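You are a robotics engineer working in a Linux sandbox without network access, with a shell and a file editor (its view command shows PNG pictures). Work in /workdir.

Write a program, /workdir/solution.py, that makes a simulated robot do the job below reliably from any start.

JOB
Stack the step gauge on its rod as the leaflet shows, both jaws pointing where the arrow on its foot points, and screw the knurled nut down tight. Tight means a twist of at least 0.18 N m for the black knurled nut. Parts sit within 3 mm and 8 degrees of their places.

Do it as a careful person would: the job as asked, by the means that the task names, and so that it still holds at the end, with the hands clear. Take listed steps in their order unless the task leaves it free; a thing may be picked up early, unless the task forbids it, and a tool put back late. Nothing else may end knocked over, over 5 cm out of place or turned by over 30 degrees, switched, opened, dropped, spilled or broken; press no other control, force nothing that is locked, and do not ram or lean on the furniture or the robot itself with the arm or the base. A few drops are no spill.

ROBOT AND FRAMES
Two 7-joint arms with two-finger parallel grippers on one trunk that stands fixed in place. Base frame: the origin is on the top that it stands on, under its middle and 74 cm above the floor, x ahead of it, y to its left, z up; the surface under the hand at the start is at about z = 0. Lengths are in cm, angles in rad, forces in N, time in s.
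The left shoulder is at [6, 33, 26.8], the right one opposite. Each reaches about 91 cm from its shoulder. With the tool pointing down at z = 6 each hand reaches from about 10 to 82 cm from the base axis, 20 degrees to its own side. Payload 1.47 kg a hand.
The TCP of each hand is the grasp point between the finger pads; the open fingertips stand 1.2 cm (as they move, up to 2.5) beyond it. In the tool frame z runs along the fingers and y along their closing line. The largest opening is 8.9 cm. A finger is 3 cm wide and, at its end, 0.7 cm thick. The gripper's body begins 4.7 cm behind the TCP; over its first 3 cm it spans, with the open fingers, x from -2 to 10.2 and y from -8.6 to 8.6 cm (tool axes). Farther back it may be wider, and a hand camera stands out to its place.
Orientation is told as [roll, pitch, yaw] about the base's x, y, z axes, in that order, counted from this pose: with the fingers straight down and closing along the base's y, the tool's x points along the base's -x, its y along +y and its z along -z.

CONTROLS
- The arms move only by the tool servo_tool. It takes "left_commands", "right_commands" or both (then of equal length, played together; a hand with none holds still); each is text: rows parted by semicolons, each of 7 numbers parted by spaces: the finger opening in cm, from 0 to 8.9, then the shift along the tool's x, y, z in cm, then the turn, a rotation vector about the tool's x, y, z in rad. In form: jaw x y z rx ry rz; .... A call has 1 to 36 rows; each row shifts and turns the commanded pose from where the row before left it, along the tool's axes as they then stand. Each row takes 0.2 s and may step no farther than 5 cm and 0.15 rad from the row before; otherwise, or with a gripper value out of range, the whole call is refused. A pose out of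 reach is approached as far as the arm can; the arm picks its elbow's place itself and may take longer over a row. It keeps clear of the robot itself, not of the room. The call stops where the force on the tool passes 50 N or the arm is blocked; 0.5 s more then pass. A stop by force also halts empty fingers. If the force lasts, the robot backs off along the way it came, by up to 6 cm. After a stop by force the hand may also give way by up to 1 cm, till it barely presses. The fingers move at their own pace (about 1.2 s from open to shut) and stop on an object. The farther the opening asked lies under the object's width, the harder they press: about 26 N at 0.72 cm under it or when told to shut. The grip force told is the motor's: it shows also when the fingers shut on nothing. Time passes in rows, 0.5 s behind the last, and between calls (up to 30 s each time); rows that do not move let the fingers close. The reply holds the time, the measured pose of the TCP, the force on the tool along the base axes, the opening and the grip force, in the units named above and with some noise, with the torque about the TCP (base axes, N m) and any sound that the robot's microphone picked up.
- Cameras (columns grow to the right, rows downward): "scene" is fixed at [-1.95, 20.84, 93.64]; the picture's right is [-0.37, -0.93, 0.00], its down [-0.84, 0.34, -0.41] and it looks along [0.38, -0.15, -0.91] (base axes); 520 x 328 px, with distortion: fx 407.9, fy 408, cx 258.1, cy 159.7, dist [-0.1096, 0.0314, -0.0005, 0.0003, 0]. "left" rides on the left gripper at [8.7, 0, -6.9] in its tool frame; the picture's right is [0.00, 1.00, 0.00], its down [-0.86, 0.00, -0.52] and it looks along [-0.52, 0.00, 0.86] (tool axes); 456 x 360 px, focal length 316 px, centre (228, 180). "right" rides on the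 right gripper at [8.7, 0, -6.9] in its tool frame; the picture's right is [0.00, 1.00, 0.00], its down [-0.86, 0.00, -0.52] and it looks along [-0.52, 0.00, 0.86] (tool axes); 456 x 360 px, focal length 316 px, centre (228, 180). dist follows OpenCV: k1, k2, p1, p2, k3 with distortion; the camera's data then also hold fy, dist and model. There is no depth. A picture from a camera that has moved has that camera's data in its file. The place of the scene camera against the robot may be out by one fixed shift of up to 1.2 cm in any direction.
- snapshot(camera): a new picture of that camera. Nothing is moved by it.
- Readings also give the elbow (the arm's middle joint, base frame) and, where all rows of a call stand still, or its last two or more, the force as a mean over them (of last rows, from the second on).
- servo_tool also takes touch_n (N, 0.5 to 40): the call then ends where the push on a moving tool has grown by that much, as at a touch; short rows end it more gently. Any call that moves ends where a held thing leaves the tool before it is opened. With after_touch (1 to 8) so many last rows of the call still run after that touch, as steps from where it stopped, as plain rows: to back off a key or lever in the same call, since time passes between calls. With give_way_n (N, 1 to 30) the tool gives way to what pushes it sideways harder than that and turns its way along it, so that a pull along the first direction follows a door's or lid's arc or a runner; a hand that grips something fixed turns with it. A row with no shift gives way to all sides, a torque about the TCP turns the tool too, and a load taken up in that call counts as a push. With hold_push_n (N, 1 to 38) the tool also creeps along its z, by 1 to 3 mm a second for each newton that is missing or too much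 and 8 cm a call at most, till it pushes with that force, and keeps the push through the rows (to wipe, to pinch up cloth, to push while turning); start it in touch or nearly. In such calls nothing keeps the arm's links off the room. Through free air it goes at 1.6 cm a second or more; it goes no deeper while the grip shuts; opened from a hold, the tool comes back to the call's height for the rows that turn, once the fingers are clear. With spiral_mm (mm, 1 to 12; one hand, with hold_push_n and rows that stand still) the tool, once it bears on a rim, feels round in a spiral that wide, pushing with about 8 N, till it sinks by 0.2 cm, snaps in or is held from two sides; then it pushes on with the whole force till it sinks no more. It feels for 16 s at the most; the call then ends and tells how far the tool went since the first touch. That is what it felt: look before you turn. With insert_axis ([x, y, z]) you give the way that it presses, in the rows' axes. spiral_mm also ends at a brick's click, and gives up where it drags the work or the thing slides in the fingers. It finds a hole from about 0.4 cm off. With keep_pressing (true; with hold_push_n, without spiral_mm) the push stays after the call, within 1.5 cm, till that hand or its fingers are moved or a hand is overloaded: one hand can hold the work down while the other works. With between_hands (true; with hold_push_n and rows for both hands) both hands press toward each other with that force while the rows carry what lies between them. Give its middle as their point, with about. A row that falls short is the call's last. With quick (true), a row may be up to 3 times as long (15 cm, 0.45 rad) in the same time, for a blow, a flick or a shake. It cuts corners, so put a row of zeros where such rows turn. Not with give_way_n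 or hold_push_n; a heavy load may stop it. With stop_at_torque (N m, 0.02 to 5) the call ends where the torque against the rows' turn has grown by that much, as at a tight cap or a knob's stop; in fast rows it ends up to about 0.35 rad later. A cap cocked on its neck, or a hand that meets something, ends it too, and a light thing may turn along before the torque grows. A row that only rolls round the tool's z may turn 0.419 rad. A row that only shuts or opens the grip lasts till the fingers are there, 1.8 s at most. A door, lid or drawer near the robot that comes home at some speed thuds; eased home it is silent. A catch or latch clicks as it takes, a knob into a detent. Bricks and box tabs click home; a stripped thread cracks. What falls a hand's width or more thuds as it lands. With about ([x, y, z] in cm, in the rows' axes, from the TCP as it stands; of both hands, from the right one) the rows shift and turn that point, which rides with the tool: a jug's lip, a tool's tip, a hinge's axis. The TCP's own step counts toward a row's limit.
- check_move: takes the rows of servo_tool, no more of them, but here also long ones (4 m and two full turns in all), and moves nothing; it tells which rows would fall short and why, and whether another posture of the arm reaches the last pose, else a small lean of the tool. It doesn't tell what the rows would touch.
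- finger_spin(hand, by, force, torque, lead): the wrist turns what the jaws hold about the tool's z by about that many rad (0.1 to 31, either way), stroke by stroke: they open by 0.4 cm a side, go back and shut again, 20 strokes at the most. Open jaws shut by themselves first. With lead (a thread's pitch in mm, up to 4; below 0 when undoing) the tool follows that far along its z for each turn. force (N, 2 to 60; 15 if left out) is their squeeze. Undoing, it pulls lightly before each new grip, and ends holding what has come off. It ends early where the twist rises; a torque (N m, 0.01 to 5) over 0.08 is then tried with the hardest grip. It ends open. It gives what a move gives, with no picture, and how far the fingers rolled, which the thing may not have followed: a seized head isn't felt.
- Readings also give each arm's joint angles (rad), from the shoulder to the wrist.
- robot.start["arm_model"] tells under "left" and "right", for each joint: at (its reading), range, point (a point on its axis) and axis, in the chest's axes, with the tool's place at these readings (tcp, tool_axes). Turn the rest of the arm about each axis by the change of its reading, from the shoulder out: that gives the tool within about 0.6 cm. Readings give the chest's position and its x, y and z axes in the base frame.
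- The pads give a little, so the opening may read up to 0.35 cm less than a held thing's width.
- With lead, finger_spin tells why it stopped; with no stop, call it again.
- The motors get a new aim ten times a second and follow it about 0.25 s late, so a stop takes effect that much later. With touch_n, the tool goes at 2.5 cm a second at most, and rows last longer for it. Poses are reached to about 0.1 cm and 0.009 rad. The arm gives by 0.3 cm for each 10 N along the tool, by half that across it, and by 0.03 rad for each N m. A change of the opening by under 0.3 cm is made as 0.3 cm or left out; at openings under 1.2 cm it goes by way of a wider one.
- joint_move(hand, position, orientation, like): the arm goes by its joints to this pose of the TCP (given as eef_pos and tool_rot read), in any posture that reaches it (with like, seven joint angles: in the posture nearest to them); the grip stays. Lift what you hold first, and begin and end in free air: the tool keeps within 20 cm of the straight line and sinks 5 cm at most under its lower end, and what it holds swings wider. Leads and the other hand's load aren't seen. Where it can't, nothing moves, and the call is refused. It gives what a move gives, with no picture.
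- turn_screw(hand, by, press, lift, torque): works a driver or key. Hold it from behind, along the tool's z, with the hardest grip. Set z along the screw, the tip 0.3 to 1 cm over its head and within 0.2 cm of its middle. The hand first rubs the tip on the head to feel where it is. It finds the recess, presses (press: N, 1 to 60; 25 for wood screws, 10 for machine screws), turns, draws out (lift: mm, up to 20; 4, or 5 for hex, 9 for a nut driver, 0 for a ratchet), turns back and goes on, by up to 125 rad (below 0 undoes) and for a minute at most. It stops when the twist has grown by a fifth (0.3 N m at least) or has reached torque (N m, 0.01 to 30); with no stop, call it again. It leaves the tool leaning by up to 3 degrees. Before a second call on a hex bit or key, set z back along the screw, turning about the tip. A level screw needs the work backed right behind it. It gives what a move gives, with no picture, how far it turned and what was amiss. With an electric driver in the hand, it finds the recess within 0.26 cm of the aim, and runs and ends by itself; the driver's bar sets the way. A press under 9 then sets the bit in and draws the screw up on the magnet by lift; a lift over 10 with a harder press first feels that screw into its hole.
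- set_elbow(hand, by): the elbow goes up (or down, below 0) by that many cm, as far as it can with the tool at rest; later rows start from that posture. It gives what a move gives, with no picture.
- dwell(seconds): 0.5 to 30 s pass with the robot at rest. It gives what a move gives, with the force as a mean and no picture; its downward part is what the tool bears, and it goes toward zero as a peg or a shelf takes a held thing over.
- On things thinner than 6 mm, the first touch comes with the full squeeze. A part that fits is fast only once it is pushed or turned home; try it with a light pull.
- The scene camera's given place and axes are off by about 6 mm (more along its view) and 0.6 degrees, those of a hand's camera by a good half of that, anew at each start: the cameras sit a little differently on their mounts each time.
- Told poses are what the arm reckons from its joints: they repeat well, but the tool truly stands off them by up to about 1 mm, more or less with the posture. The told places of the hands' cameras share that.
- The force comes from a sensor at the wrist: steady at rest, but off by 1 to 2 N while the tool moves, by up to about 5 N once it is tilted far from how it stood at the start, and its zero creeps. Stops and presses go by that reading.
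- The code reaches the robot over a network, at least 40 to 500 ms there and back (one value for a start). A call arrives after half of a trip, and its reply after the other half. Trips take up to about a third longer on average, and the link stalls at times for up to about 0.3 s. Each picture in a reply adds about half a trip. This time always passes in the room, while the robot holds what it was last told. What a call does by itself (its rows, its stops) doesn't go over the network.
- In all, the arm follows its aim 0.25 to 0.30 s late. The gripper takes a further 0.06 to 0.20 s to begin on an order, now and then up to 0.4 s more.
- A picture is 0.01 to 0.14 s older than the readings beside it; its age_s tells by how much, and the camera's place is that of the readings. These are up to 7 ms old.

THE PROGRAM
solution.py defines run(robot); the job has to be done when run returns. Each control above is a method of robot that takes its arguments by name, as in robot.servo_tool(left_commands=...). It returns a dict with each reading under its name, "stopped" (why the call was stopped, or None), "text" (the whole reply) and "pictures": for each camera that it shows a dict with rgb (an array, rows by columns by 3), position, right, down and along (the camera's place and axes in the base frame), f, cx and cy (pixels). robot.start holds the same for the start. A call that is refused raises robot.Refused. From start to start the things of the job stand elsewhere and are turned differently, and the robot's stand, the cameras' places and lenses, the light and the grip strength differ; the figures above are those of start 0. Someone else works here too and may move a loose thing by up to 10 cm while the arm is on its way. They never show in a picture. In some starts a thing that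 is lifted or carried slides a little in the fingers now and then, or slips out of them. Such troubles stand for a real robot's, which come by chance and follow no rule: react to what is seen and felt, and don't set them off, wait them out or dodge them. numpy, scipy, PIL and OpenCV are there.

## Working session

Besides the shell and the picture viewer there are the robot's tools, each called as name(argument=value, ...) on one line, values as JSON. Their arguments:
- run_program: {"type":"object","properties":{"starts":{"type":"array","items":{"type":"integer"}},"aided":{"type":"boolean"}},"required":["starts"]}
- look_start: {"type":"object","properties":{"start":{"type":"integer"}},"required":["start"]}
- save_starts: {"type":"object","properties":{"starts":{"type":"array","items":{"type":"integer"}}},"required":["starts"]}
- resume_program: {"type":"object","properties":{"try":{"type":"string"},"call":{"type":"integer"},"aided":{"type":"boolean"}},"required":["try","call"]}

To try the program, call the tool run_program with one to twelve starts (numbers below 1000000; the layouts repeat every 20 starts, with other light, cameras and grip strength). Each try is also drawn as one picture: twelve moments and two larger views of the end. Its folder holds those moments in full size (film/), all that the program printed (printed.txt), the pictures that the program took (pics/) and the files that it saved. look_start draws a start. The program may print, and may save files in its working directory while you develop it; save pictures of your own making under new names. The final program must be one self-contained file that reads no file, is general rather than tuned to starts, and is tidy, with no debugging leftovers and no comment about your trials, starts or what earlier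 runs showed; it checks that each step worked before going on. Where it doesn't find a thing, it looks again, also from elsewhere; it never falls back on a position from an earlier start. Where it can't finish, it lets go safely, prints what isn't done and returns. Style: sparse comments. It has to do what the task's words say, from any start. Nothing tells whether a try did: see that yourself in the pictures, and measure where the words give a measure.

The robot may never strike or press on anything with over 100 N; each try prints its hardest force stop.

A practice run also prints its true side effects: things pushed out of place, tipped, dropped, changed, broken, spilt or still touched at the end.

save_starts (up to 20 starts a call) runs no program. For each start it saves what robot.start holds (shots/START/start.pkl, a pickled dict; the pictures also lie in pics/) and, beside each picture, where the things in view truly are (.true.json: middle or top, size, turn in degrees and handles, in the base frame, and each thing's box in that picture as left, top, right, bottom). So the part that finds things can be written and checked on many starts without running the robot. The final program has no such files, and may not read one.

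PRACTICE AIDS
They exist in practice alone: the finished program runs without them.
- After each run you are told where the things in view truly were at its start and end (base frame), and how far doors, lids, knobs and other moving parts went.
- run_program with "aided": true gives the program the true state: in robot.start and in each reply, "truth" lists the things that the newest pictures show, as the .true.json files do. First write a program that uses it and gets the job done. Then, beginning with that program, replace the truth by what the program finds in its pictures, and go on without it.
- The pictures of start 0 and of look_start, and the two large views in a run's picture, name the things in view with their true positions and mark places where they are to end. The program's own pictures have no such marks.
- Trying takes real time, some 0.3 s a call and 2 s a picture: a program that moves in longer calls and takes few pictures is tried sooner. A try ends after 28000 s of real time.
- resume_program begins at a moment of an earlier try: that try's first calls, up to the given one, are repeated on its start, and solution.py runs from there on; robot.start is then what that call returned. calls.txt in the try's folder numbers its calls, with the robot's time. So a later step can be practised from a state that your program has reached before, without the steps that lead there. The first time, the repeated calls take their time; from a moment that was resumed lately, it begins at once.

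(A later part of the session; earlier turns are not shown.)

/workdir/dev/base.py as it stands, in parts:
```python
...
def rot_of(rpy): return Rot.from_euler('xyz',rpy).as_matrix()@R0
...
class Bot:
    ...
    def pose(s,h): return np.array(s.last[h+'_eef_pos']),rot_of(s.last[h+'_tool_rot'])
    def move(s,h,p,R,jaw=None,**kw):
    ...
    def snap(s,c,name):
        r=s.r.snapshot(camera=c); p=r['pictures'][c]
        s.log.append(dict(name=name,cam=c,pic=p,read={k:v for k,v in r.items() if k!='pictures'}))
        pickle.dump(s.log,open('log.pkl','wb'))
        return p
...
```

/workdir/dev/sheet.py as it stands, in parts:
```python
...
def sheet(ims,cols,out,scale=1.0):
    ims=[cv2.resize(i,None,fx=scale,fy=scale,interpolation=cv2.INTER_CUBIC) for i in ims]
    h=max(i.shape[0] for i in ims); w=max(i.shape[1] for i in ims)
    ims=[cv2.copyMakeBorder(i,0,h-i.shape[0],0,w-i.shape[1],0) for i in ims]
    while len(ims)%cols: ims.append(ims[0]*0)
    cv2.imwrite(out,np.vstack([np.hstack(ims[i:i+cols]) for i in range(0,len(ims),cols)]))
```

View /workdir/v/a.png

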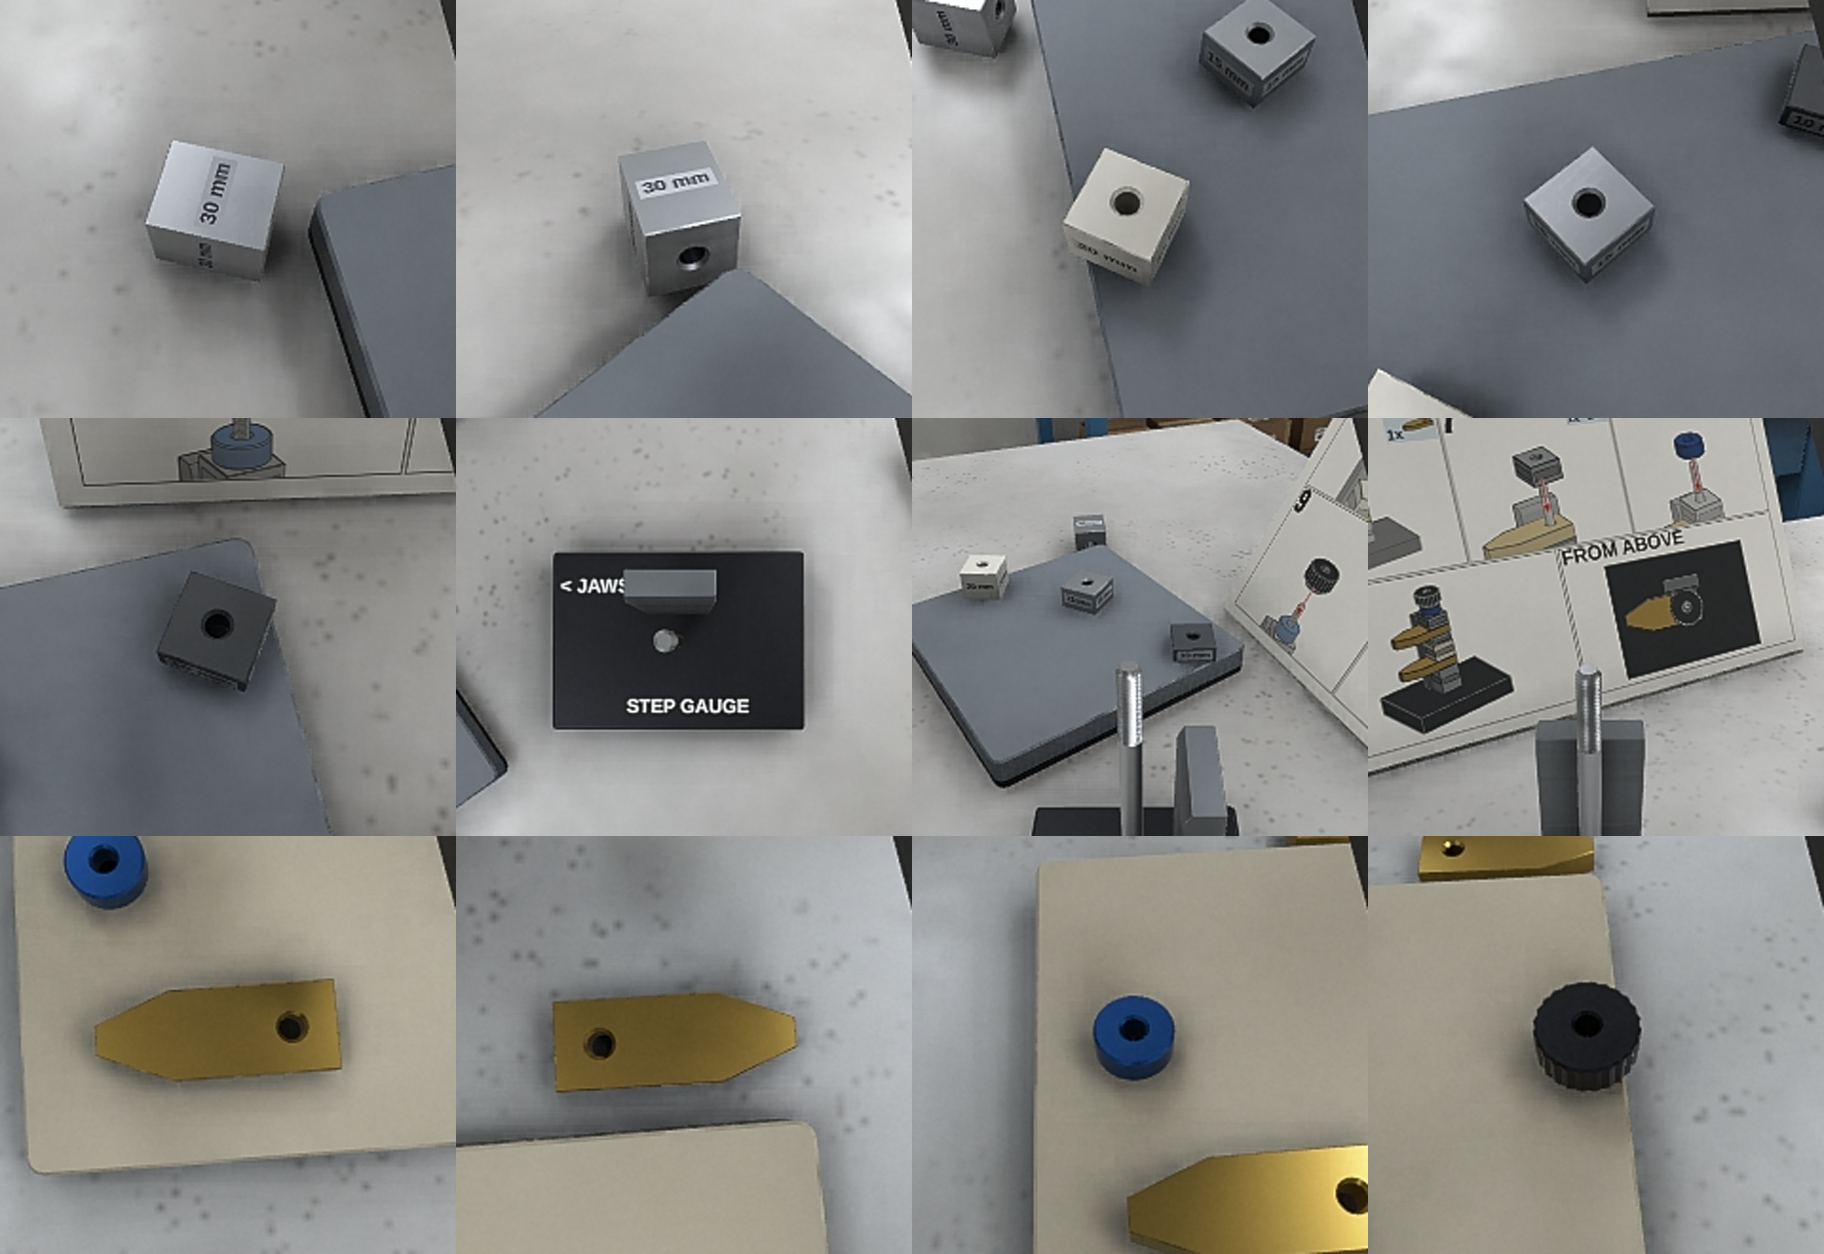

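View /workdir/v/b.png

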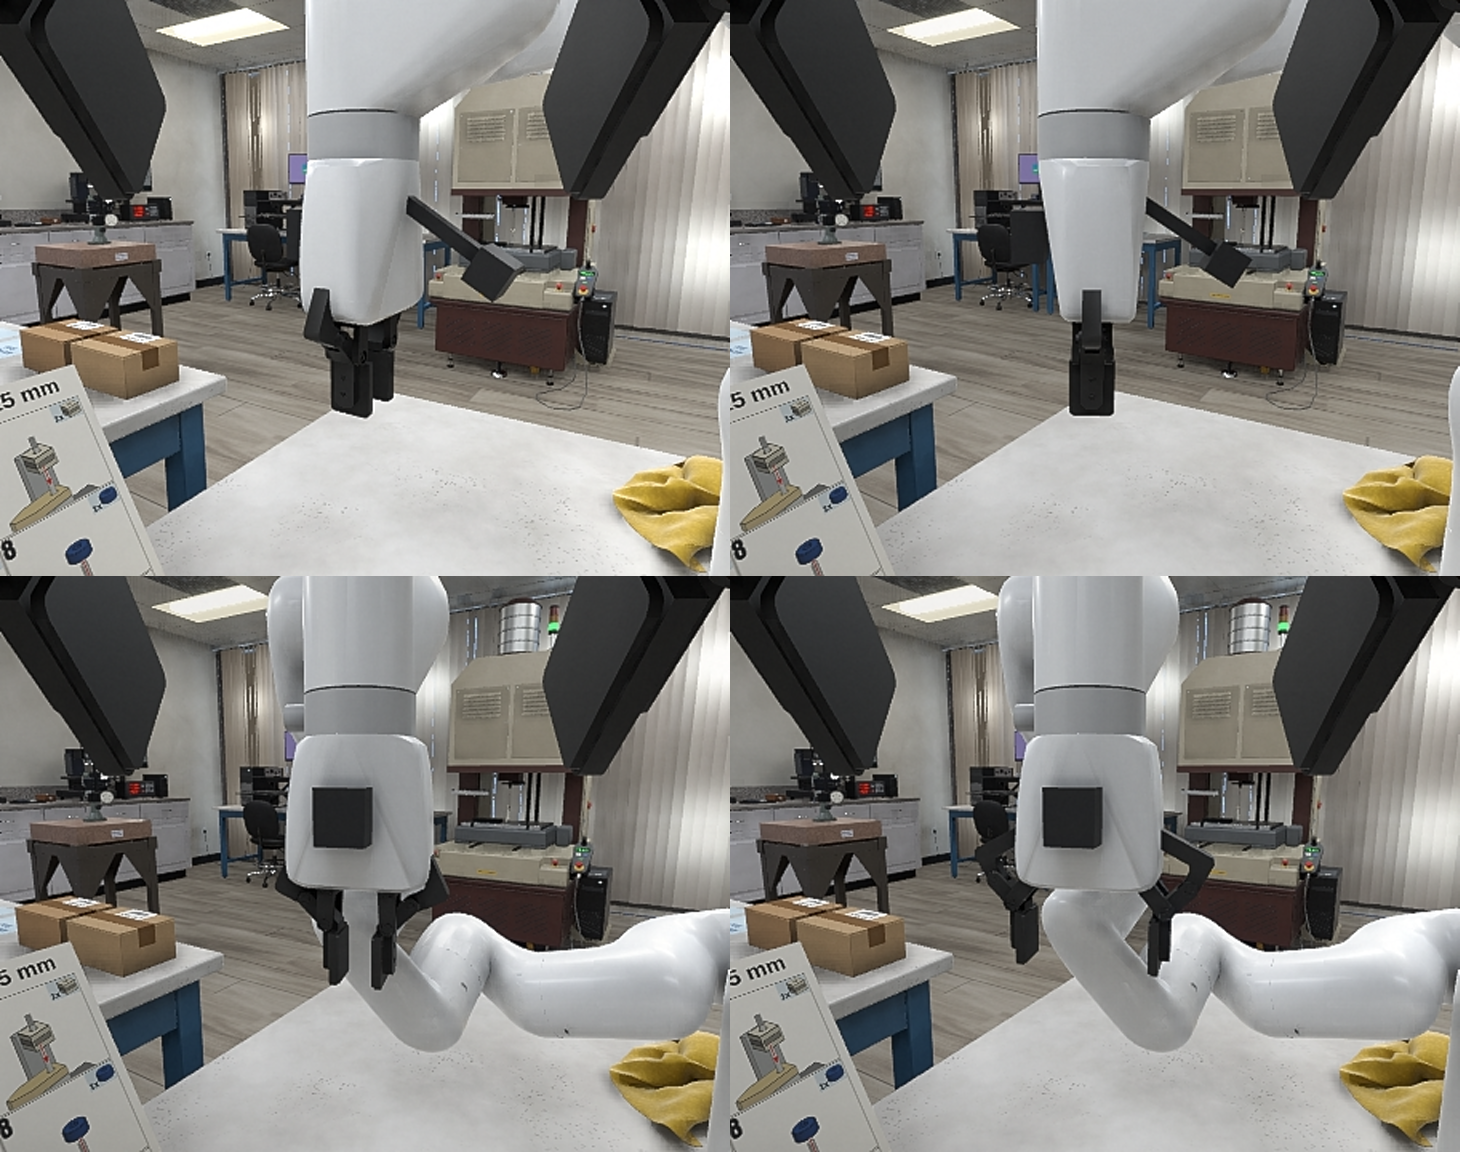

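```bash
cd /workdir
cat > dev/kin0.py <<'EOF'
class Chain:
    def __init__(s, model, chest):
        s.at=np.array(model['at']); s.lo,s.hi=np.array(model['range']).T
        s.pt=np.array(model['point'])+chest; s.ax=np.array(model['axis']); s.ax/=np.linalg.norm(s.ax,axis=1)[:,None]
        s.tcp=np.array(model['tcp'])+chest; s.R=np.array(model['tool_axes']).T
    def fk(s,q):
        R=np.eye(3); t=np.zeros(3); P=[];A=[]
        for p,a,Ri in zip(s.pt,s.ax,Rot.from_rotvec(s.ax*(q-s.at)[:,None]).as_matrix()):
            P.append(R@p+t);A.append(R@a); t=t+R@(p-Ri@p); R=R@Ri
        return R@s.tcp+t,R@s.R,np.array(P),np.array(A)
    def ik(s,p,R,q):
        q=np.array(q,float)
        for i in range(80):
            p0,Ra,P,A=s.fk(q)
            e=np.r_[(p-p0)/30,Rot.from_matrix(R@Ra.T).as_rotvec()]
            J=np.vstack([np.cross(A,p0-P).T/30,A.T])
            Ji=J.T@np.linalg.inv(J@J.T+1e-4*np.eye(6))
            g=-np.array([0,0,.3,0,.1,0,0])*q+2*(np.maximum(s.lo+.4-q,0)-np.maximum(q-s.hi+.4,0))
            d=Ji@e+(np.eye(7)-Ji@J)@g*(i<70)
            q=np.clip(q+d/max(1,abs(d).max()/.4),s.lo,s.hi)
        return q,np.abs(e).max()
EOF
cat dev/base.py dev/kin0.py > solution.py; cat >> solution.py <<'EOF'
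def run(robot):
    np.set_printoptions(precision=3,suppress=True,linewidth=200)
    b=Bot(robot); d=np.radians
    C={h:Chain(robot.start['arm_model'][h],np.array(robot.start['chest position'])) for h in ('left','right')}
    def jm(h,p,rpy,q7):
        R=rot_of(rpy); q,e=C[h].ik(np.array(p,float),R,[0.3,-.3,0,2.2,0,1.3,q7]); t=b.last['time_s']
        try: b.last=robot.joint_move(hand=h,position=[float(x) for x in p],orientation=[float(x) for x in rpy],like=[float(x) for x in q])
        except robot.Refused as ex: print('REF',p,rpy,q,ex); return
        p1,R1=b.pose(h); qq=np.array(b.last[h+'_joint angles']); pf,Rf,_,_=C[h].fk(qq)
        print('JM',h,p,np.array(rpy),'e%.4f'%e,'dt %.1f'%(b.last['time_s']-t),b.last['stopped'],'\n  want',q,'\n  got ',qq,p1-p,Rot.from_matrix(R1@R.T).as_rotvec(),'fk',pf-p1)
    jm('right',[25,-52,30],[0,0,d(-90)],-1)
    print(b.last['text'])
    jm('left',[30,10,25],[0,0,d(90)],-1)
    jm('left',[30,10,25],[0,0,d(-100)],2)
    jm('left',[30,10,25],[0,d(-20),d(-45)],2.5)
    R=rot_of([0,d(-20),d(-45)])
    b.move('left',[30,10,20],R); b.move('left',[30,10,25],R)
    jm('left',[30,30,22],[0,0,d(180)],0)
    R=rot_of([0,0,d(180)])
    def rows(txt,**kw):
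        p0,Ra=b.pose('left'); t=b.last['time_s']; b.last=robot.servo_tool(left_commands=txt,**kw); p1,R1=b.pose('left')
        print(txt[:60],'|',Ra.T@(p1-p0),Rot.from_matrix(Ra.T@R1).as_rotvec(),b.last['left_contact_force'],'%.2f'%(b.last['time_s']-t),b.last['left_grip_width'])
    for i in range(3): rows('8.9 0 0 0 0 0 0')
    for i in range(4): rows('8.9 0.05 0 0 0 0 0')
    for i in range(4): rows('8.9 -0.05 0 0 0 0 0')
    for i in range(3): rows('8.9 0 0.1 0 0 0 0')
    for i in range(3): rows('8.9 0 0 0 0.005 0 0')
    for i in range(4): rows('8.9 0 0 1 0 0 0;8.9 0 0 1 0 0 0')
    rows('8.9 0 0 -4 0 0 0;8.9 0 0 -4 0 0 0')
    for i in range(3): rows('8.9 0 0 0 0 0 0')
    for i in range(2): rows(';'.join(['8.9 0 0 0.5 0 0 0']*8),touch_n=3)
    rows('8.9 0 0 -4 0 0 0;8.9 0 0 -4 0 0 0')
    for w in (4,4,2.4,0,0,3.4,8.9): rows('%g 0 0 0 0 0 0'%w)
    jm('left',[35,50,20],[0,d(70),d(90)],0)
    b.snap('scene','s')
    b.move('left',[35,50,8],rot_of([0,d(70),d(90)]))
    b.snap('scene','s')
    b.move('left',[35,50,20],rot_of([0,d(70),d(90)]))
    jm('left',[17.3,30.3,20],[0,0,d(180)],0)
    jm('left',[20,30.3,20],[0,0,d(180)],0)
    print(robot.check_move(left_commands='8.9 0 0 17 0 0 0')['text'])
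    print(robot.check_move(left_commands='8.9 -3 0 17 0 0 0'))
EOF
```

```text
(no output)
```

run_program(starts=[40])

```text
start 40: the program ran to its end; ended at 77 s after 51 calls; force stops 0; side effects: none; picture: runs/004_start40/film.png
truly, at the start (base frame, cm): step gauge foot middle [34.2, 10.4, 7.3], turned -112.0 degrees; tall steel stacking block middle [42.8, 42.4, 1.2], turned -14.0 degrees; measuring jaw middle [42.2, -16.3, 0.5], turned 94.0 degrees; white ceramic stacking block middle [33.7, 36.4, 2.8], turned -25.0 degrees; grey carbide stacking block middle [43.6, 25.3, 2.3], turned 70.0 degrees; measuring jaw middle [26.8, -10.4, 2.3], turned -85.0 degrees; short steel stacking block middle [39.6, 32.4, 2.6], turned -138.0 degrees; blue thrust collar middle [31.5, -7.3, 2.3], turned 97.0 degrees; black knurled nut middle [33.0, -19.4, 2.6], turned -156.0 degrees; beige step gauge board middle [31.5, -12.5, 0.9], turned -85.0 degrees; grey step gauge board middle [37.2, 30.3, 0.9], turned -77.0 degrees; step gauge leaflet middle [59.0, 9.9, 13.3], turned -88.0 degrees
truly, at the end (base frame, cm): step gauge foot middle [34.2, 10.4, 7.3], turned -112.0 degrees; tall steel stacking block middle [42.8, 42.4, 1.2], turned -14.0 degrees; measuring jaw middle [42.2, -16.3, 0.5], turned 94.0 degrees; white ceramic stacking block middle [33.7, 36.4, 2.8], turned -25.0 degrees; grey carbide stacking block middle [43.6, 25.3, 2.3], turned 70.0 degrees; measuring jaw middle [26.8, -10.4, 2.3], turned -85.0 degrees; short steel stacking block middle [39.6, 32.4, 2.6], turned -138.0 degrees; blue thrust collar middle [31.5, -7.3, 2.3], turned 97.0 degrees; black knurled nut middle [33.0, -19.4, 2.6], turned -156.0 degrees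; grey step gauge board middle [37.2, 30.3, 0.9], turned -77.0 degrees; yellow polishing cloth middle [10.0, -63.3, 1.9], its own corners [[4.5, -63.5, 0.1], [10.0, -71.5, 0.1], [15.1, -71.2, 0.5], [8.9, -49.4, 0.1]], 27% lying open; step gauge leaflet middle [59.0, 9.9, 13.3], turned -88.0 degrees
| [0. 0. 0.] [0. 0. 0.] [-0.5, -0.1, -0.2] 1.20 8.87
8.9 0 0 0.5 0 0 0;8.9 0 0 0.5 0 0 0;8.9 0 0 0.5 0 0 0;8.9 0  | [ 0.    -0.059  4.061] [0. 0. 0.] [-0.3, 0.0, -0.1] 2.50 8.87
8.9 0 0 0.5 0 0 0;8.9 0 0 0.5 0 0 0;8.9 0 0 0.5 0 0 0;8.9 0  | [0.03 0.02 3.98] [0. 0. 0.] [-0.1, -0.1, -0.4] 2.50 8.87
8.9 0 0 -4 0 0 0;8.9 0 0 -4 0 0 0 | [-0.02   0.05  -7.971] [ 0.001  0.003 -0.   ] [-0.1, 0.1, -0.4] 1.30 8.87
4 0 0 0 0 0 0 | [0.01 0.   0.  ] [ 0.003 -0.003  0.001] [-0.2, 0.1, -0.2] 1.90 3.96
4 0 0 0 0 0 0 | [0. 0. 0.] [0. 0. 0.] [-0.3, 0.1, -0.2] 1.10 3.96
2.4 0 0 0 0 0 0 | [ 0.     0.009 -0.08 ] [0. 0. 0.] [-0.2, 0.2, -0.2] 1.50 2.36
0 0 0 0 0 0 0 | [0.   0.   0.01] [0. 0. 0.] [-0.2, 0.3, 0.0] 1.80 0.0
0 0 0 0 0 0 0 | [0. 0. 0.] [0. 0. 0.] [-0.2, 0.3, -0.1] 1.10 0.0
3.4 0 0 0 0 0 0 | [0. 0. 0.] [0. 0. 0.] [-0.2, 0.4, -0.1] 1.70 3.4
8.9 0 0 0 0 0 0 | [0.   0.   0.01] [0. 0. 0.] [-0.1, 0.3, 0.1] 1.90 8.87
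JM left [35, 50, 20] [0.    1.222 1.571] e0.0000 dt 3.1 None 
  want [ 1.017 -1.715 -1.463  1.981 -0.417  1.771 -1.477] 
  got  [ 1.018 -1.696 -1.473  1.979 -0.405  1.766 -1.492] [ 0.02  0.02 -0.06] [-0.003  0.001 -0.004] fk [ 0.029 -0.012  0.039]
left -> [34.99 49.99  8.04] [-0.01 -0.01  0.04] [ 0.002 -0.003  0.006] None [1.004, -1.721, -1.721, 1.967, -0.56, 1.681, -1.7] []
left -> [35.01 50.02 20.08] [0.01 0.02 0.08] [ 0.002 -0.001 -0.004] None [1.009, -1.609, -1.508, 1.986, -0.354, 1.737, -1.553] []
REF [17.3, 30.3, 20] [0, 0, np.float64(3.141592653589793)] [ 0.231 -1.537  0.001  2.992  0.001  1.687  0.231] it found no way there; nothing moved
JM left [20, 30.3, 20] [0.    0.    3.142] e0.0000 dt 3.5 None 
  want [ 0.189 -1.377 -0.     2.967 -0.     1.551  0.189] 
  got  [ 0.197 -1.374 -0.002  2.967 -0.003  1.552  0.195] [-0.05  0.   -0.03] [0.002 0.003 0.   ] fk [ 0.002 -0.051 -0.012]
left hand would fall short: row 1 (row 1: joint 2, 4 at its end (1 is at the shoulder); short by 6.5 cm and 0.0 rad; another posture of the arm reaches the last pose)
{'stopped': None, 'text': "left hand would fall short: row 1 (row 1: the arm would meet the robot's body; short by 11.2 cm and 0.0 rad; no clear posture reaches the last pose from here; it does with the tool turned by [0.0, 0.262, 0.0] rad about the base axes)", 'left hand would fall short': "row 1 (row 1: the arm would meet the robot's body; short by 11.2 cm and 0.0 rad; no clear posture reaches the last pose from here; it does with the tool turned by [0.0, 0.262, 0.0] rad about the base axes)", 'pictures': {}}
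```

```bash
cd /workdir; cat runs/004*/printed.txt | cut -c1-600
```

```text
JM right [25, -52, 30] [ 0.     0.    -1.571] e0.0000 dt 2.8 None 
  want [-0.782 -0.735 -0.002  2.454 -0.001  1.423 -2.354] 
  got  [-0.721 -0.737 -0.045  2.452 -0.03   1.426 -2.321] [-0.04  0.06  0.  ] [ 0.001  0.002 -0.   ] fk [ 0.026 -0.023  0.078]
time_s: 2.8
left_eef_pos: [39.67, 23.88, 33.12]
left_tool_rot: [0.001, -0.002, 0.0]
left_contact_force: [0.0, 0.1, -0.1]
left_ft_torque: [-0.01, -0.01, 0.0]
left_grip_width: 8.87
left_grasp_force: 0.1
left_joint angles: [1.44, -0.757, -0.801, 2.136, -0.517, 1.585, -2.353]
left_elbow: [7.49, 50.79, 50.6]
right_eef_pos: [24.96, -51.94, 30.0]
right_tool_rot: [-0.002, 0.001, -1.571]
right_contact_force: [0.5, 0.3, 0.0]
right_ft_torque: [-0.04, 0.07, 0.0]
right_grip_width: 8.87
right_grasp_force: 0.1
right_joint angles: [-0.721, -0.737, -0.045, 2.452, -0.03, 1.426, -2.321]
right_elbow: [-5.99, -22.82, 52.0]
chest position: [-0.01, -0.02, 26.8]
chest axes: [[1.0, -0.0001, 0.0], [0.0001, 1.0, 0.0], [0.0, 0.0, 1.0]]
JM left [30, 10, 25] [0.    0.    1.571] e0.0000 dt 2.8 None 
  want [ 0.763 -0.486  0.     2.436  0.     1.192 -0.808] 
  got  [ 0.75  -0.485  0.014  2.436  0.005  1.194 -0.812] [-0.04  0.01 -0.06] [ 0.003 -0.    -0.002] fk [-0.043 -0.016  0.009]
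JM left [30, 10, 25] [ 0.     0.    -1.745] e0.0000 dt 4.5 None 
  want [ 0.763 -0.487  0.     2.437  0.     1.192  2.16 ] 
  got  [ 0.695 -0.489  0.061  2.435  0.03   1.194  2.131] [-0.02  0.02  0.06] [ 0.     0.    -0.002] fk [-0.028 -0.072  0.032]
JM left [30, 10, 25] [ 0.    -0.349 -0.785] e0.0000 dt 1.7 None 
  want [ 0.286 -0.854  0.414  2.72   0.463  0.921  2.752] 
  got  [ 0.262 -0.864  0.436  2.721  0.485  0.927  2.735] [-0.02  0.04 -0.06] [ 0.001 -0.001  0.001] fk [ 0.003 -0.007 -0.011]
left -> [29.96  9.92 20.06] [-0.04 -0.08  0.06] [ 0.001 -0.001  0.001] None [0.286, -0.801, 0.494, 2.826, 0.555, 0.761, 2.71] []
left -> [30.05 10.08 25.06] [0.05 0.08 0.06] [-0.001  0.001 -0.   ] None [0.251, -0.864, 0.438, 2.716, 0.494, 0.935, 2.724] []
JM left [30, 30, 22] [0.    0.    3.142] e0.0000 dt 4.1 None 
  want [ 0.123 -0.841 -0.     2.736 -0.     1.247  0.123] 
  got  [ 0.133 -0.84  -0.005  2.737 -0.005  1.246  0.127] [-0.01  0.   -0.05] [ 0.002  0.001 -0.002] fk [-0.01  -0.073 -0.009]
8.9 0 0 0 0 0 0 | [ 0.01  0.01 -0.01] [-0.    -0.    -0.002] [-0.2, 0.1, -0.2] 1.10 8.87
8.9 0 0 0 0 0 0 | [0. 0. 0.] [-0.     0.001 -0.   ] [-0.1, 0.1, -0.1] 1.10 8.87
8.9 0 0 0 0 0 0 | [0. 0. 0.] [0. 0. 0.] [-0.2, 0.1, -0.1] 1.10 8.87
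8.9 0.05 0 0 0 0 0 | [0. 0. 0.] [0. 0. 0.] [-0.1, 0.0, -0.1] 1.10 8.87
8.9 0.05 0 0 0 0 0 | [ 0.09  0.   -0.01] [ 0.    -0.001  0.   ] [-0.2, 0.2, -0.2] 1.10 8.87
8.9 0.05 0 0 0 0 0 | [0.   0.   0.01] [-0.     0.001 -0.   ] [-0.2, 0.2, -0.2] 1.20 8.87
8.9 0.05 0 0 0 0 0 | [ 0.12 -0.01  0.  ] [ 0.    -0.001  0.   ] [-0.2, -0.1, -0.4] 1.10 8.87
8.9 -0.05 0 0 0 0 0 | [0. 0. 0.] [-0.     0.001 -0.   ] [-0.2, 0.0, -0.4] 1.10 8.87
8.9 -0.05 0 0 0 0 0 | [-0.1  -0.    0.01] [0. 0. 0.] [-0.2, 0.1, -0.2] 1.10 8.87
8.9 -0.05 0 0 0 0 0 | [ 0.   -0.   -0.01] [0. 0. 0.] [-0.2, 0.0, -0.3] 1.20 8.87
8.9 -0.05 0 0 0 0 0 | [-0.09 -0.    0.01] [0. 0. 0.] [-0.1, 0.0, -0.1] 1.10 8.87
8.9 0 0.1 0 0 0 0 | [-0.02  0.12 -0.  ] [-0.     0.     0.002] [-0.3, 0.1, -0.3] 1.10 8.87
8.9 0 0.1 0 0 0 0 | [ 0.    0.08 -0.09] [ 0.    -0.    -0.002] [-0.3, 0.1, -0.5] 1.10 8.87
8.9 0 0.1 0 0 0 0 | [-0.03  0.11 -0.02] [0. 0. 0.] [-0.1, 0.1, -0.3] 1.20 8.87
8.9 0 0 0 0.005 0 0 | [ 0.01  0.   -0.  ] [0. 0. 0.] [-0.1, 0.0, -0.4] 1.20 8.87
8.9 0 0 0 0.005 0 0 | [-0.01  0.01 -0.  ] [0.008 0.    0.   ] [-0.2, 0.0, -0.4] 1.10 8.87
8.9 0 0 0 0.005 0 0 | [0. 0. 0.] [0. 0. 0.] [-0.1, -0.1, -0.4] 1.10 8.87
8.9 0 0 1 0 0 0;8.9 0 0 1 0 0 0 | [0.02  0.011 2.06 ] [-0.    -0.002  0.   ] [-0.2, 0.0, -0.2] 1.30 8.87
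8.9 0 0 1 0 0 0;8.9 0 0 1 0 0 0 | [ 0.004 -0.05   2.031] [ 0.     0.002 -0.   ] [-0.3, 0.0, -0.2] 1.30 8.87
8.9 0 0 1 0 0 0;8.9 0 0 1 0 0 0 | [-0.04   0.009  1.95 ] [0. 0. 0.] [-0.2, 0.1, -0.2] 1.30 8.87
8.9 0 0 1 0 0 0;8.9 0 0 1 0 0 0 | [ 0.02  -0.06   2.011] [ 0.    -0.002  0.002] [-0.3, 0.0, -0.3] 1.40 8.87
8.9 0 0 -4 0 0 0;8.9 0 0 -4 0 0 0 | [ 0.024  0.03  -8.021] [ 0.     0.006 -0.002] [-0.5, -0.1, -0.1] 1.30 8.87
8.9 0 0 0 0 0 0 | [-0.03   0.05  -0.001] [ 0.    -0.004  0.   ] [-0.3, -0.1, -0.4] 1.10 8.87
8.9 0 0 0 0 0 0 | [-0.01 -0.    0.  ] [0. 0. 0.] [-0.4, 0.0, -0.3] 1.10 8.87
8.9 0 0 0 0 0 0 | [0. 0. 0.] [0. 0. 0.] [-0.5, -0.1, -0.2] 1.20 8.87
8.9 0 0 0.5 0 0 0;8.9 0 0 0.5 0 0 0;8.9 0 0 0.5 0 0 0;8.9 0  | [ 0.    -0.059  4.061] [0. 0. 0.] [-0.3, 0.0, -0.1] 2.50 8.87
8.9 0 0 0.5 0 0 0;8.9 0 0 0.5 0 0 0;8.9 0 0 0.5 0 0 0;8.9 0  | [0.03 0.02 3.98] [0. 0. 0.] [-0.1, -0.1, -0.4] 2.50 8.87
8.9 0 0 -4 0 0 0;8.9 0 0 -4 0 0 0 | [-0.02   0.05  -7.971] [ 0.001  0.003 -0.   ] [-0.1, 0.1, -0.4] 1.30 8.87
4 0 0 0 0 0 0 | [0.01 0.   0.  ] [ 0.003 -0.003  0.001] [-0.2, 0.1, -0.2] 1.90 3.96
4 0 0 0 0 0 0 | [0. 0. 0.] [0. 0. 0.] [-0.3, 0.1, -0.2] 1.10 3.96
2.4 0 0 0 0 0 0 | [ 0.     0.009 -0.08 ] [0. 0. 0.] [-0.2, 0.2, -0.2] 1.50 2.36
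0 0 0 0 0 0 0 | [0.   0.   0.01] [0. 0. 0.] [-0.2, 0.3, 0.0] 1.80 0.0
0 0 0 0 0 0 0 | [0. 0. 0.] [0. 0. 0.] [-0.2, 0.3, -0.1] 1.10 0.0
3.4 0 0 0 0 0 0 | [0. 0. 0.] [0. 0. 0.] [-0.2, 0.4, -0.1] 1.70 3.4
8.9 0 0 0 0 0 0 | [0.   0.   0.01] [0. 0. 0.] [-0.1, 0.3, 0.1] 1.90 8.87
JM left [35, 50, 20] [0.    1.222 1.571] e0.0000 dt 3.1 None 
  want [ 1.017 -1.715 -1.463  1.981 -0.417  1.771 -1.477] 
  got  [ 1.018 -1.696 -1.473  1.979 -0.405  1.766 -1.492] [ 0.02  0.02 -0.06] [-0.003  0.001 -0.004] fk [ 0.029 -0.012  0.039]
left -> [34.99 49.99  8.04] [-0.01 -0.01  0.04] [ 0.002 -0.003  0.006] None [1.004, -1.721, -1.721, 1.967, -0.56, 1.681, -1.7] []
left -> [35.01 50.02 20.08] [0.01 0.02 0.08] [ 0.002 -0.001 -0.004] None [1.009, -1.609, -1.508, 1.986, -0.354, 1.737, -1.553] []
REF [17.3, 30.3, 20] [0, 0, np.float64(3.141592653589793)] [ 0.231 -1.537  0.001  2.992  0.001  1.687  0.231] it found no way there; nothing moved
JM left [20, 30.3, 20] [0.    0.    3.142] e0.0000 dt 3.5 None 
  want [ 0.189 -1.377 -0.     2.967 -0.     1.551  0.189] 
  got  [ 0.197 -1.374 -0.002  2.967 -0.003  1.552  0.195] [-0.05  0.   -0.03] [0.002 0.003 0.   ] fk [ 0.002 -0.051 -0.012]
left hand would fall short: row 1 (row 1: joint 2, 4 at its end (1 is at the shoulder); short by 6.5 cm and 0.0 rad; another posture of the arm reaches the last pose)
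{'stopped': None, 'text': "left hand would fall short: row 1 (row 1: the arm would meet the robot's body; short by 11.2 cm and 0.0 rad; no clear posture reaches the last pose from here; it does with the tool turned by [0.0, 0.262, 0.0] rad about the base axes)", 'left hand would fall short': "row 1 (row 1: the arm would meet the robot's body; short by 11.2 cm and 0.0 rad; no clear posture reaches the last pose from here; it does with the tool turned by [0.0, 0.262, 0.0] rad about the base axes)", 'pictures': {}}
```

```bash
mkdir -p /workdir/src; cd /workdir; cat > src/00_head.py <<'EOF'
"""Stacks the step gauge on its rod and screws the knurled nut down. Units: cm, rad, N."""
import itertools

import cv2
import numpy as np
from scipy import ndimage, optimize
from scipy.spatial.transform import Rotation

HANDS = ("left", "right")
X, Y, Z = np.eye(3)
TOOL_DOWN = np.diag([-1.0, 1.0, -1.0])
CAMERA_AT = np.array([8.7, 0.0, -6.9])
CAMERA_AXES = np.array([[0.0, 1.0, 0.0], [-0.856, 0.0, -0.517], [-0.517, 0.0, 0.856]]).T
rad = np.radians


class Trouble(Exception):
    """A step did not work."""


def turn(vector):
    return Rotation.from_rotvec(vector).as_matrix()


def turn_of(R):
    return Rotation.from_matrix(R).as_rotvec()


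def unit(v):
    return v / np.maximum(np.linalg.norm(v, axis=-1, keepdims=True), 1e-9)


def heading(v):
    return np.arctan2(v[1], v[0])


class Pose:
    def __init__(self, p=(0, 0, 0), R=np.eye(3)):
        self.p, self.R = np.array(p, float), np.array(R, float)

    def __matmul__(self, other):
        return Pose(self(other.p), self.R @ other.R)

    def __call__(self, points):
        return np.asarray(points) @ self.R.T + self.p

    def inverse(self):
        return Pose(-self.R.T @ self.p, self.R.T)

    def shifted(self, by):
        return Pose(self.p + by, self.R)


class Boxes:
    """Oriented boxes: middles, axes and half sizes."""

    def __init__(self, c=(), R=(), half=()):
        self.c = np.array(c, float).reshape(-1, 3)
        self.R = np.array(R, float).reshape(-1, 3, 3)
        self.half = np.array(half, float).reshape(-1, 3)

    @classmethod
    def spanning(cls, *spans):
        s = np.sort(np.array(spans, float).reshape(-1, 3, 2), axis=2)
        return cls(s.mean(2), [np.eye(3)] * len(s), (s[..., 1] - s[..., 0]) / 2)

    def __add__(self, other):
        return Boxes(np.r_[self.c, other.c], np.r_[self.R, other.R], np.r_[self.half, other.half])

    def at(self, pose):
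        return Boxes(pose(self.c), pose.R @ self.R, self.half)

    def grown(self, by):
        return Boxes(self.c, self.R, np.maximum(self.half + by, 0.01))

    def hide(self, eye, points):
        """Which points lie behind or inside a box as seen from eye."""
        start = np.einsum("bij,bi->bj", self.R, eye - self.c)
        ray = (points.reshape(-1, 3) - eye) @ self.R
        ray[np.abs(ray) < 1e-9] = 1e-9
        middle, span = -start[:, None] / ray, self.half[:, None] / np.abs(ray)
        near, far = (middle - span).max(2), (middle + span).min(2)
        return ((near < far) & (near < 1) & (far > 0)).any(0).reshape(points.shape[:-1])

    def depth(self, points):
        """Distance of each point from the nearest box, below zero inside."""
        d = np.abs((points.reshape(1, -1, 3) - self.c[:, None]) @ self.R) - self.half[:, None]
        d = np.linalg.norm(np.maximum(d, 0), axis=2) + np.minimum(d.max(2), 0)
        return d.min(0, initial=99.0).reshape(points.shape[:-1])

    def gaps(self, others, within=3.0):
        """For each box a lower bound of its distance from the others (separating axes)."""
        out = np.full(len(self.c), within)
        between = self.c[:, None] - others.c
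        local = np.abs(np.einsum("abi,bij->abj", between, others.R)) - others.half
        rough = np.linalg.norm(np.maximum(local, 0), axis=2) - np.linalg.norm(self.half, axis=1)[:, None]
        i, j = np.nonzero(rough < within)
        a, b = self.R[i].transpose(0, 2, 1), others.R[j].transpose(0, 2, 1)
        crossed = np.cross(a[:, :, None], b[:, None]).reshape(-1, 9, 3)
        axes = unit(np.concatenate([a, b, crossed], 1))
        apart = np.abs(axes @ between[i, j, :, None]) - np.abs(axes @ self.R[i]) @ self.half[i, :, None]
        apart = (apart - np.abs(axes @ others.R[j]) @ others.half[j, :, None])[..., 0]
        apart[:, 6:][np.linalg.norm(crossed, axis=2) < 1e-3] = -99
        np.minimum.at(out, i, apart.max(1, initial=-99))
        return out
EOF
cat > dev/meas.py <<'EOF'
exec(open('/workdir/src/00_head.py').read())
import pickle
np.set_printoptions(precision=3,suppress=True,linewidth=200)
def prism(poly,z0,z1,step,smooth=False,bottom=True):
    poly=np.array(poly,float); nxt=np.roll(poly,-1,0); d=unit(nxt-poly); n=np.c_[d[:,1],-d[:,0],0*d[:,0]]
    rows=[]
    for i,(a,b) in enumerate(zip(poly,nxt)):
        k=1 if smooth else step
        for s in (np.arange(k)+.5)/k:
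            xy=a+(b-a)*s
            rows.append([*xy,z1,*d[i],0,*Z,*n[i],0])
            if bottom: rows.append([*xy,z0,*d[i],0,*-Z,*n[i],0])
        for s in (np.arange(step)+.5)/step: rows.append([*a,z0+(z1-z0)*s,*Z,*n[i-1],*n[i],smooth])
    return np.array(rows)
rect=lambda x0,x1,y0,y1:[(x0,y0),(x1,y0),(x1,y1),(x0,y1)]
circ=lambda r,n=32,c=(0,0):[(c[0]+r*np.cos(a),c[1]+r*np.sin(a)) for a in np.arange(n)*2*np.pi/n]
def cam(pic,cal):
    P=Pose(pic['position'],np.array([pic['right'],pic['down'],pic['along']]).T)
    return P@Pose(cal[:3],turn(cal[3:]))
def proj(C,P): 
    q=(P-C.p)@C.R; return q[:,:2]/q[:,2:]*316+[227.5,179.5]
def search(pic,C,E,pose,occ,reach):
    P=pose(E[:,:3]);T=E[:,3:6]@pose.R.T; v=C.p-P
    fa=(v*(E[:,6:9]@pose.R.T)).sum(1)>0; fb=(v*(E[:,9:12]@pose.R.T)).sum(1)>0
    vis=np.where(E[:,12]>0,fa^fb,fa|fb)&~occ.at(pose).grown(-.03).hide(C.p,P)
    uv=proj(C,P); t=unit(proj(C,P+.01*T)-uv); n=np.c_[-t[:,1],t[:,0]]
    vis&=(uv[:,0]>5)&(uv[:,0]<450)&(uv[:,1]>5)&(uv[:,1]<354)&~((uv[:,1]>220)&(abs(uv[:,0]-228)>105))
    im=cv2.GaussianBlur(pic['rgb'].astype(np.float32),(0,0),.7)
    s=np.arange(-reach-.5,reach+.6,.25); m=(uv[:,None]+s[:,None]*n[:,None]).astype(np.float32)
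    pr=cv2.remap(im,m[...,0],m[...,1],cv2.INTER_CUBIC); g=np.linalg.norm(pr[:,4:]-pr[:,:-4],axis=2); s=s[2:-2]
    k=(g*np.exp(-(s/reach)**2)).argmax(1); w=np.minimum(g[np.arange(len(k)),k]/25,1)*vis
    return uv+s[k][:,None]*n,n,w
def foot(d):
    h,fw,f0,f1,ft,r,rx,ry,L,W=d
    E=np.r_[prism(rect(-L/2,L/2,-W/2,W/2),0,h,16,bottom=False),prism(rect(rx-fw/2,rx+fw/2,ry+f0,ry+f1),h,ft,12,bottom=False),prism(circ(r,32,(rx,ry)),h,14.55,24,True,False)]
    return E,Boxes.spanning([-L/2,L/2,-W/2,W/2,0,h],[rx-fw/2,rx+fw/2,ry+f0,ry+f1,h,ft],[rx-.22,rx+.22,ry-.22,ry+.22,h,14.6])
if __name__=='__main__':
    sets=[[l['pic'] for l in pickle.load(open(f,'rb')) if l['name'] in('foot','rod')] for f in ('runs/002_start0/log.pkl','runs/003_start20/log.pkl')]
    x=np.r_[1.6,3,1.3,2.3,11.8,.3,0,0,12,8.5, 34.2,10.4,rad(-112),np.zeros(12)]; x0=x.copy()
    sig=np.r_[[1]*8,.02,.02,.1,.1,.02,[.4]*3,[.007]*3,[.4]*3,[.007]*3]
    ps=lambda x:Pose([x[10],x[11],0],turn(Z*x[12]))
    for reach in (12,10,8,6,4,3,2,2,2):
        E,B=foot(x[:10]); M=[(k,p,*search(p,cam(p,x[13+6*k:19+6*k]),E,ps(x),B,reach)) for k in (0,1) for p in sets[k]]
        def res(x):
            E,_=foot(x[:10]); return np.concatenate([((proj(cam(p,x[13+6*k:19+6*k]),ps(x)(E[:,:3]))-uv)*n).sum(1)[w>0]*w[w>0] for k,p,uv,n,w in M]+[(x-x0)/sig])
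        r=optimize.least_squares(res,x,loss='cauchy',f_scale=reach/4); x=r.x
        print(reach,x,np.median(abs(r.fun)))
    ims=[]
    for k,p,uv,n,w in M:
        im=cv2.resize(p['rgb'][:,:,::-1],None,fx=3,fy=3,interpolation=cv2.INTER_CUBIC)
        for u in proj(cam(p,x[13+6*k:19+6*k]),ps(x)(foot(x[:10])[0][:,:3]))[w>0]: cv2.circle(im,tuple(np.round(u*3+1).astype(int)),1,(0,0,255),-1)
        ims.append(im[::-1,::-1][150:1000,400:1000])
    from sheet import sheet; sheet([ims[i] for i in (2,4,5,6)],4,'v/a.png',.8)
EOF
python3 dev/meas.py
```

```text
12 [ 1.894  3.024  1.401  2.251 11.506  0.199 -0.064  0.082 12.039  8.435 34.162 10.372 -1.956  0.405  0.566 -0.66   0.009 -0.007  0.011 -0.101  0.421 -0.042  0.013 -0.007  0.002] 1.0150238675640284
10 [ 1.922  3.053  1.384  2.257 11.226  0.259 -0.007  0.054 12.008  8.438 34.198 10.414 -1.956  0.354  0.252 -0.649 -0.001 -0.005  0.016 -0.285  0.193  0.028  0.004  0.002  0.002] 0.43801370969374764
8 [ 1.94   3.051  1.418  2.293 11.234  0.256 -0.043  0.028 12.001  8.464 34.178 10.398 -1.958  0.461  0.257 -0.685 -0.001 -0.009  0.016 -0.228  0.215  0.034  0.005 -0.001  0.002] 0.5156150190179098
6 [ 1.937  3.048  1.429  2.308 11.212  0.268 -0.041  0.011 11.994  8.47  34.18  10.402 -1.957  0.465  0.189 -0.675 -0.003 -0.009  0.017 -0.224  0.159  0.033  0.002 -0.001  0.002] 0.43738122069698604
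4 [ 1.927  3.041  1.426  2.312 11.196  0.275 -0.04   0.01  11.991  8.472 34.177 10.406 -1.957  0.453  0.153 -0.67  -0.004 -0.009  0.017 -0.223  0.155  0.039  0.002 -0.001  0.003] 0.35167827703137544
3 [ 1.928  3.037  1.429  2.314 11.19   0.277 -0.04   0.007 11.988  8.469 34.179 10.408 -1.957  0.452  0.139 -0.664 -0.005 -0.009  0.017 -0.228  0.137  0.043  0.002 -0.001  0.003] 0.2791549564673911
2 [ 1.923  3.037  1.434  2.322 11.171  0.281 -0.038  0.001 11.992  8.472 34.183 10.408 -1.957  0.445  0.109 -0.671 -0.006 -0.008  0.017 -0.231  0.123  0.032  0.001 -0.001  0.002] 0.24020941068792115
2 [ 1.921  3.035  1.431  2.321 11.163  0.283 -0.037  0.001 11.992  8.472 34.182 10.411 -1.957  0.44   0.092 -0.675 -0.006 -0.008  0.017 -0.225  0.113  0.034  0.001 -0.001  0.002] 0.24619416500584823
2 [ 1.923  3.036  1.434  2.32  11.165  0.284 -0.038 -0.002 11.994  8.475 34.185 10.408 -1.957  0.442  0.089 -0.68  -0.006 -0.008  0.017 -0.222  0.114  0.025  0.001 -0.001  0.002] 0.2465206487436612
```

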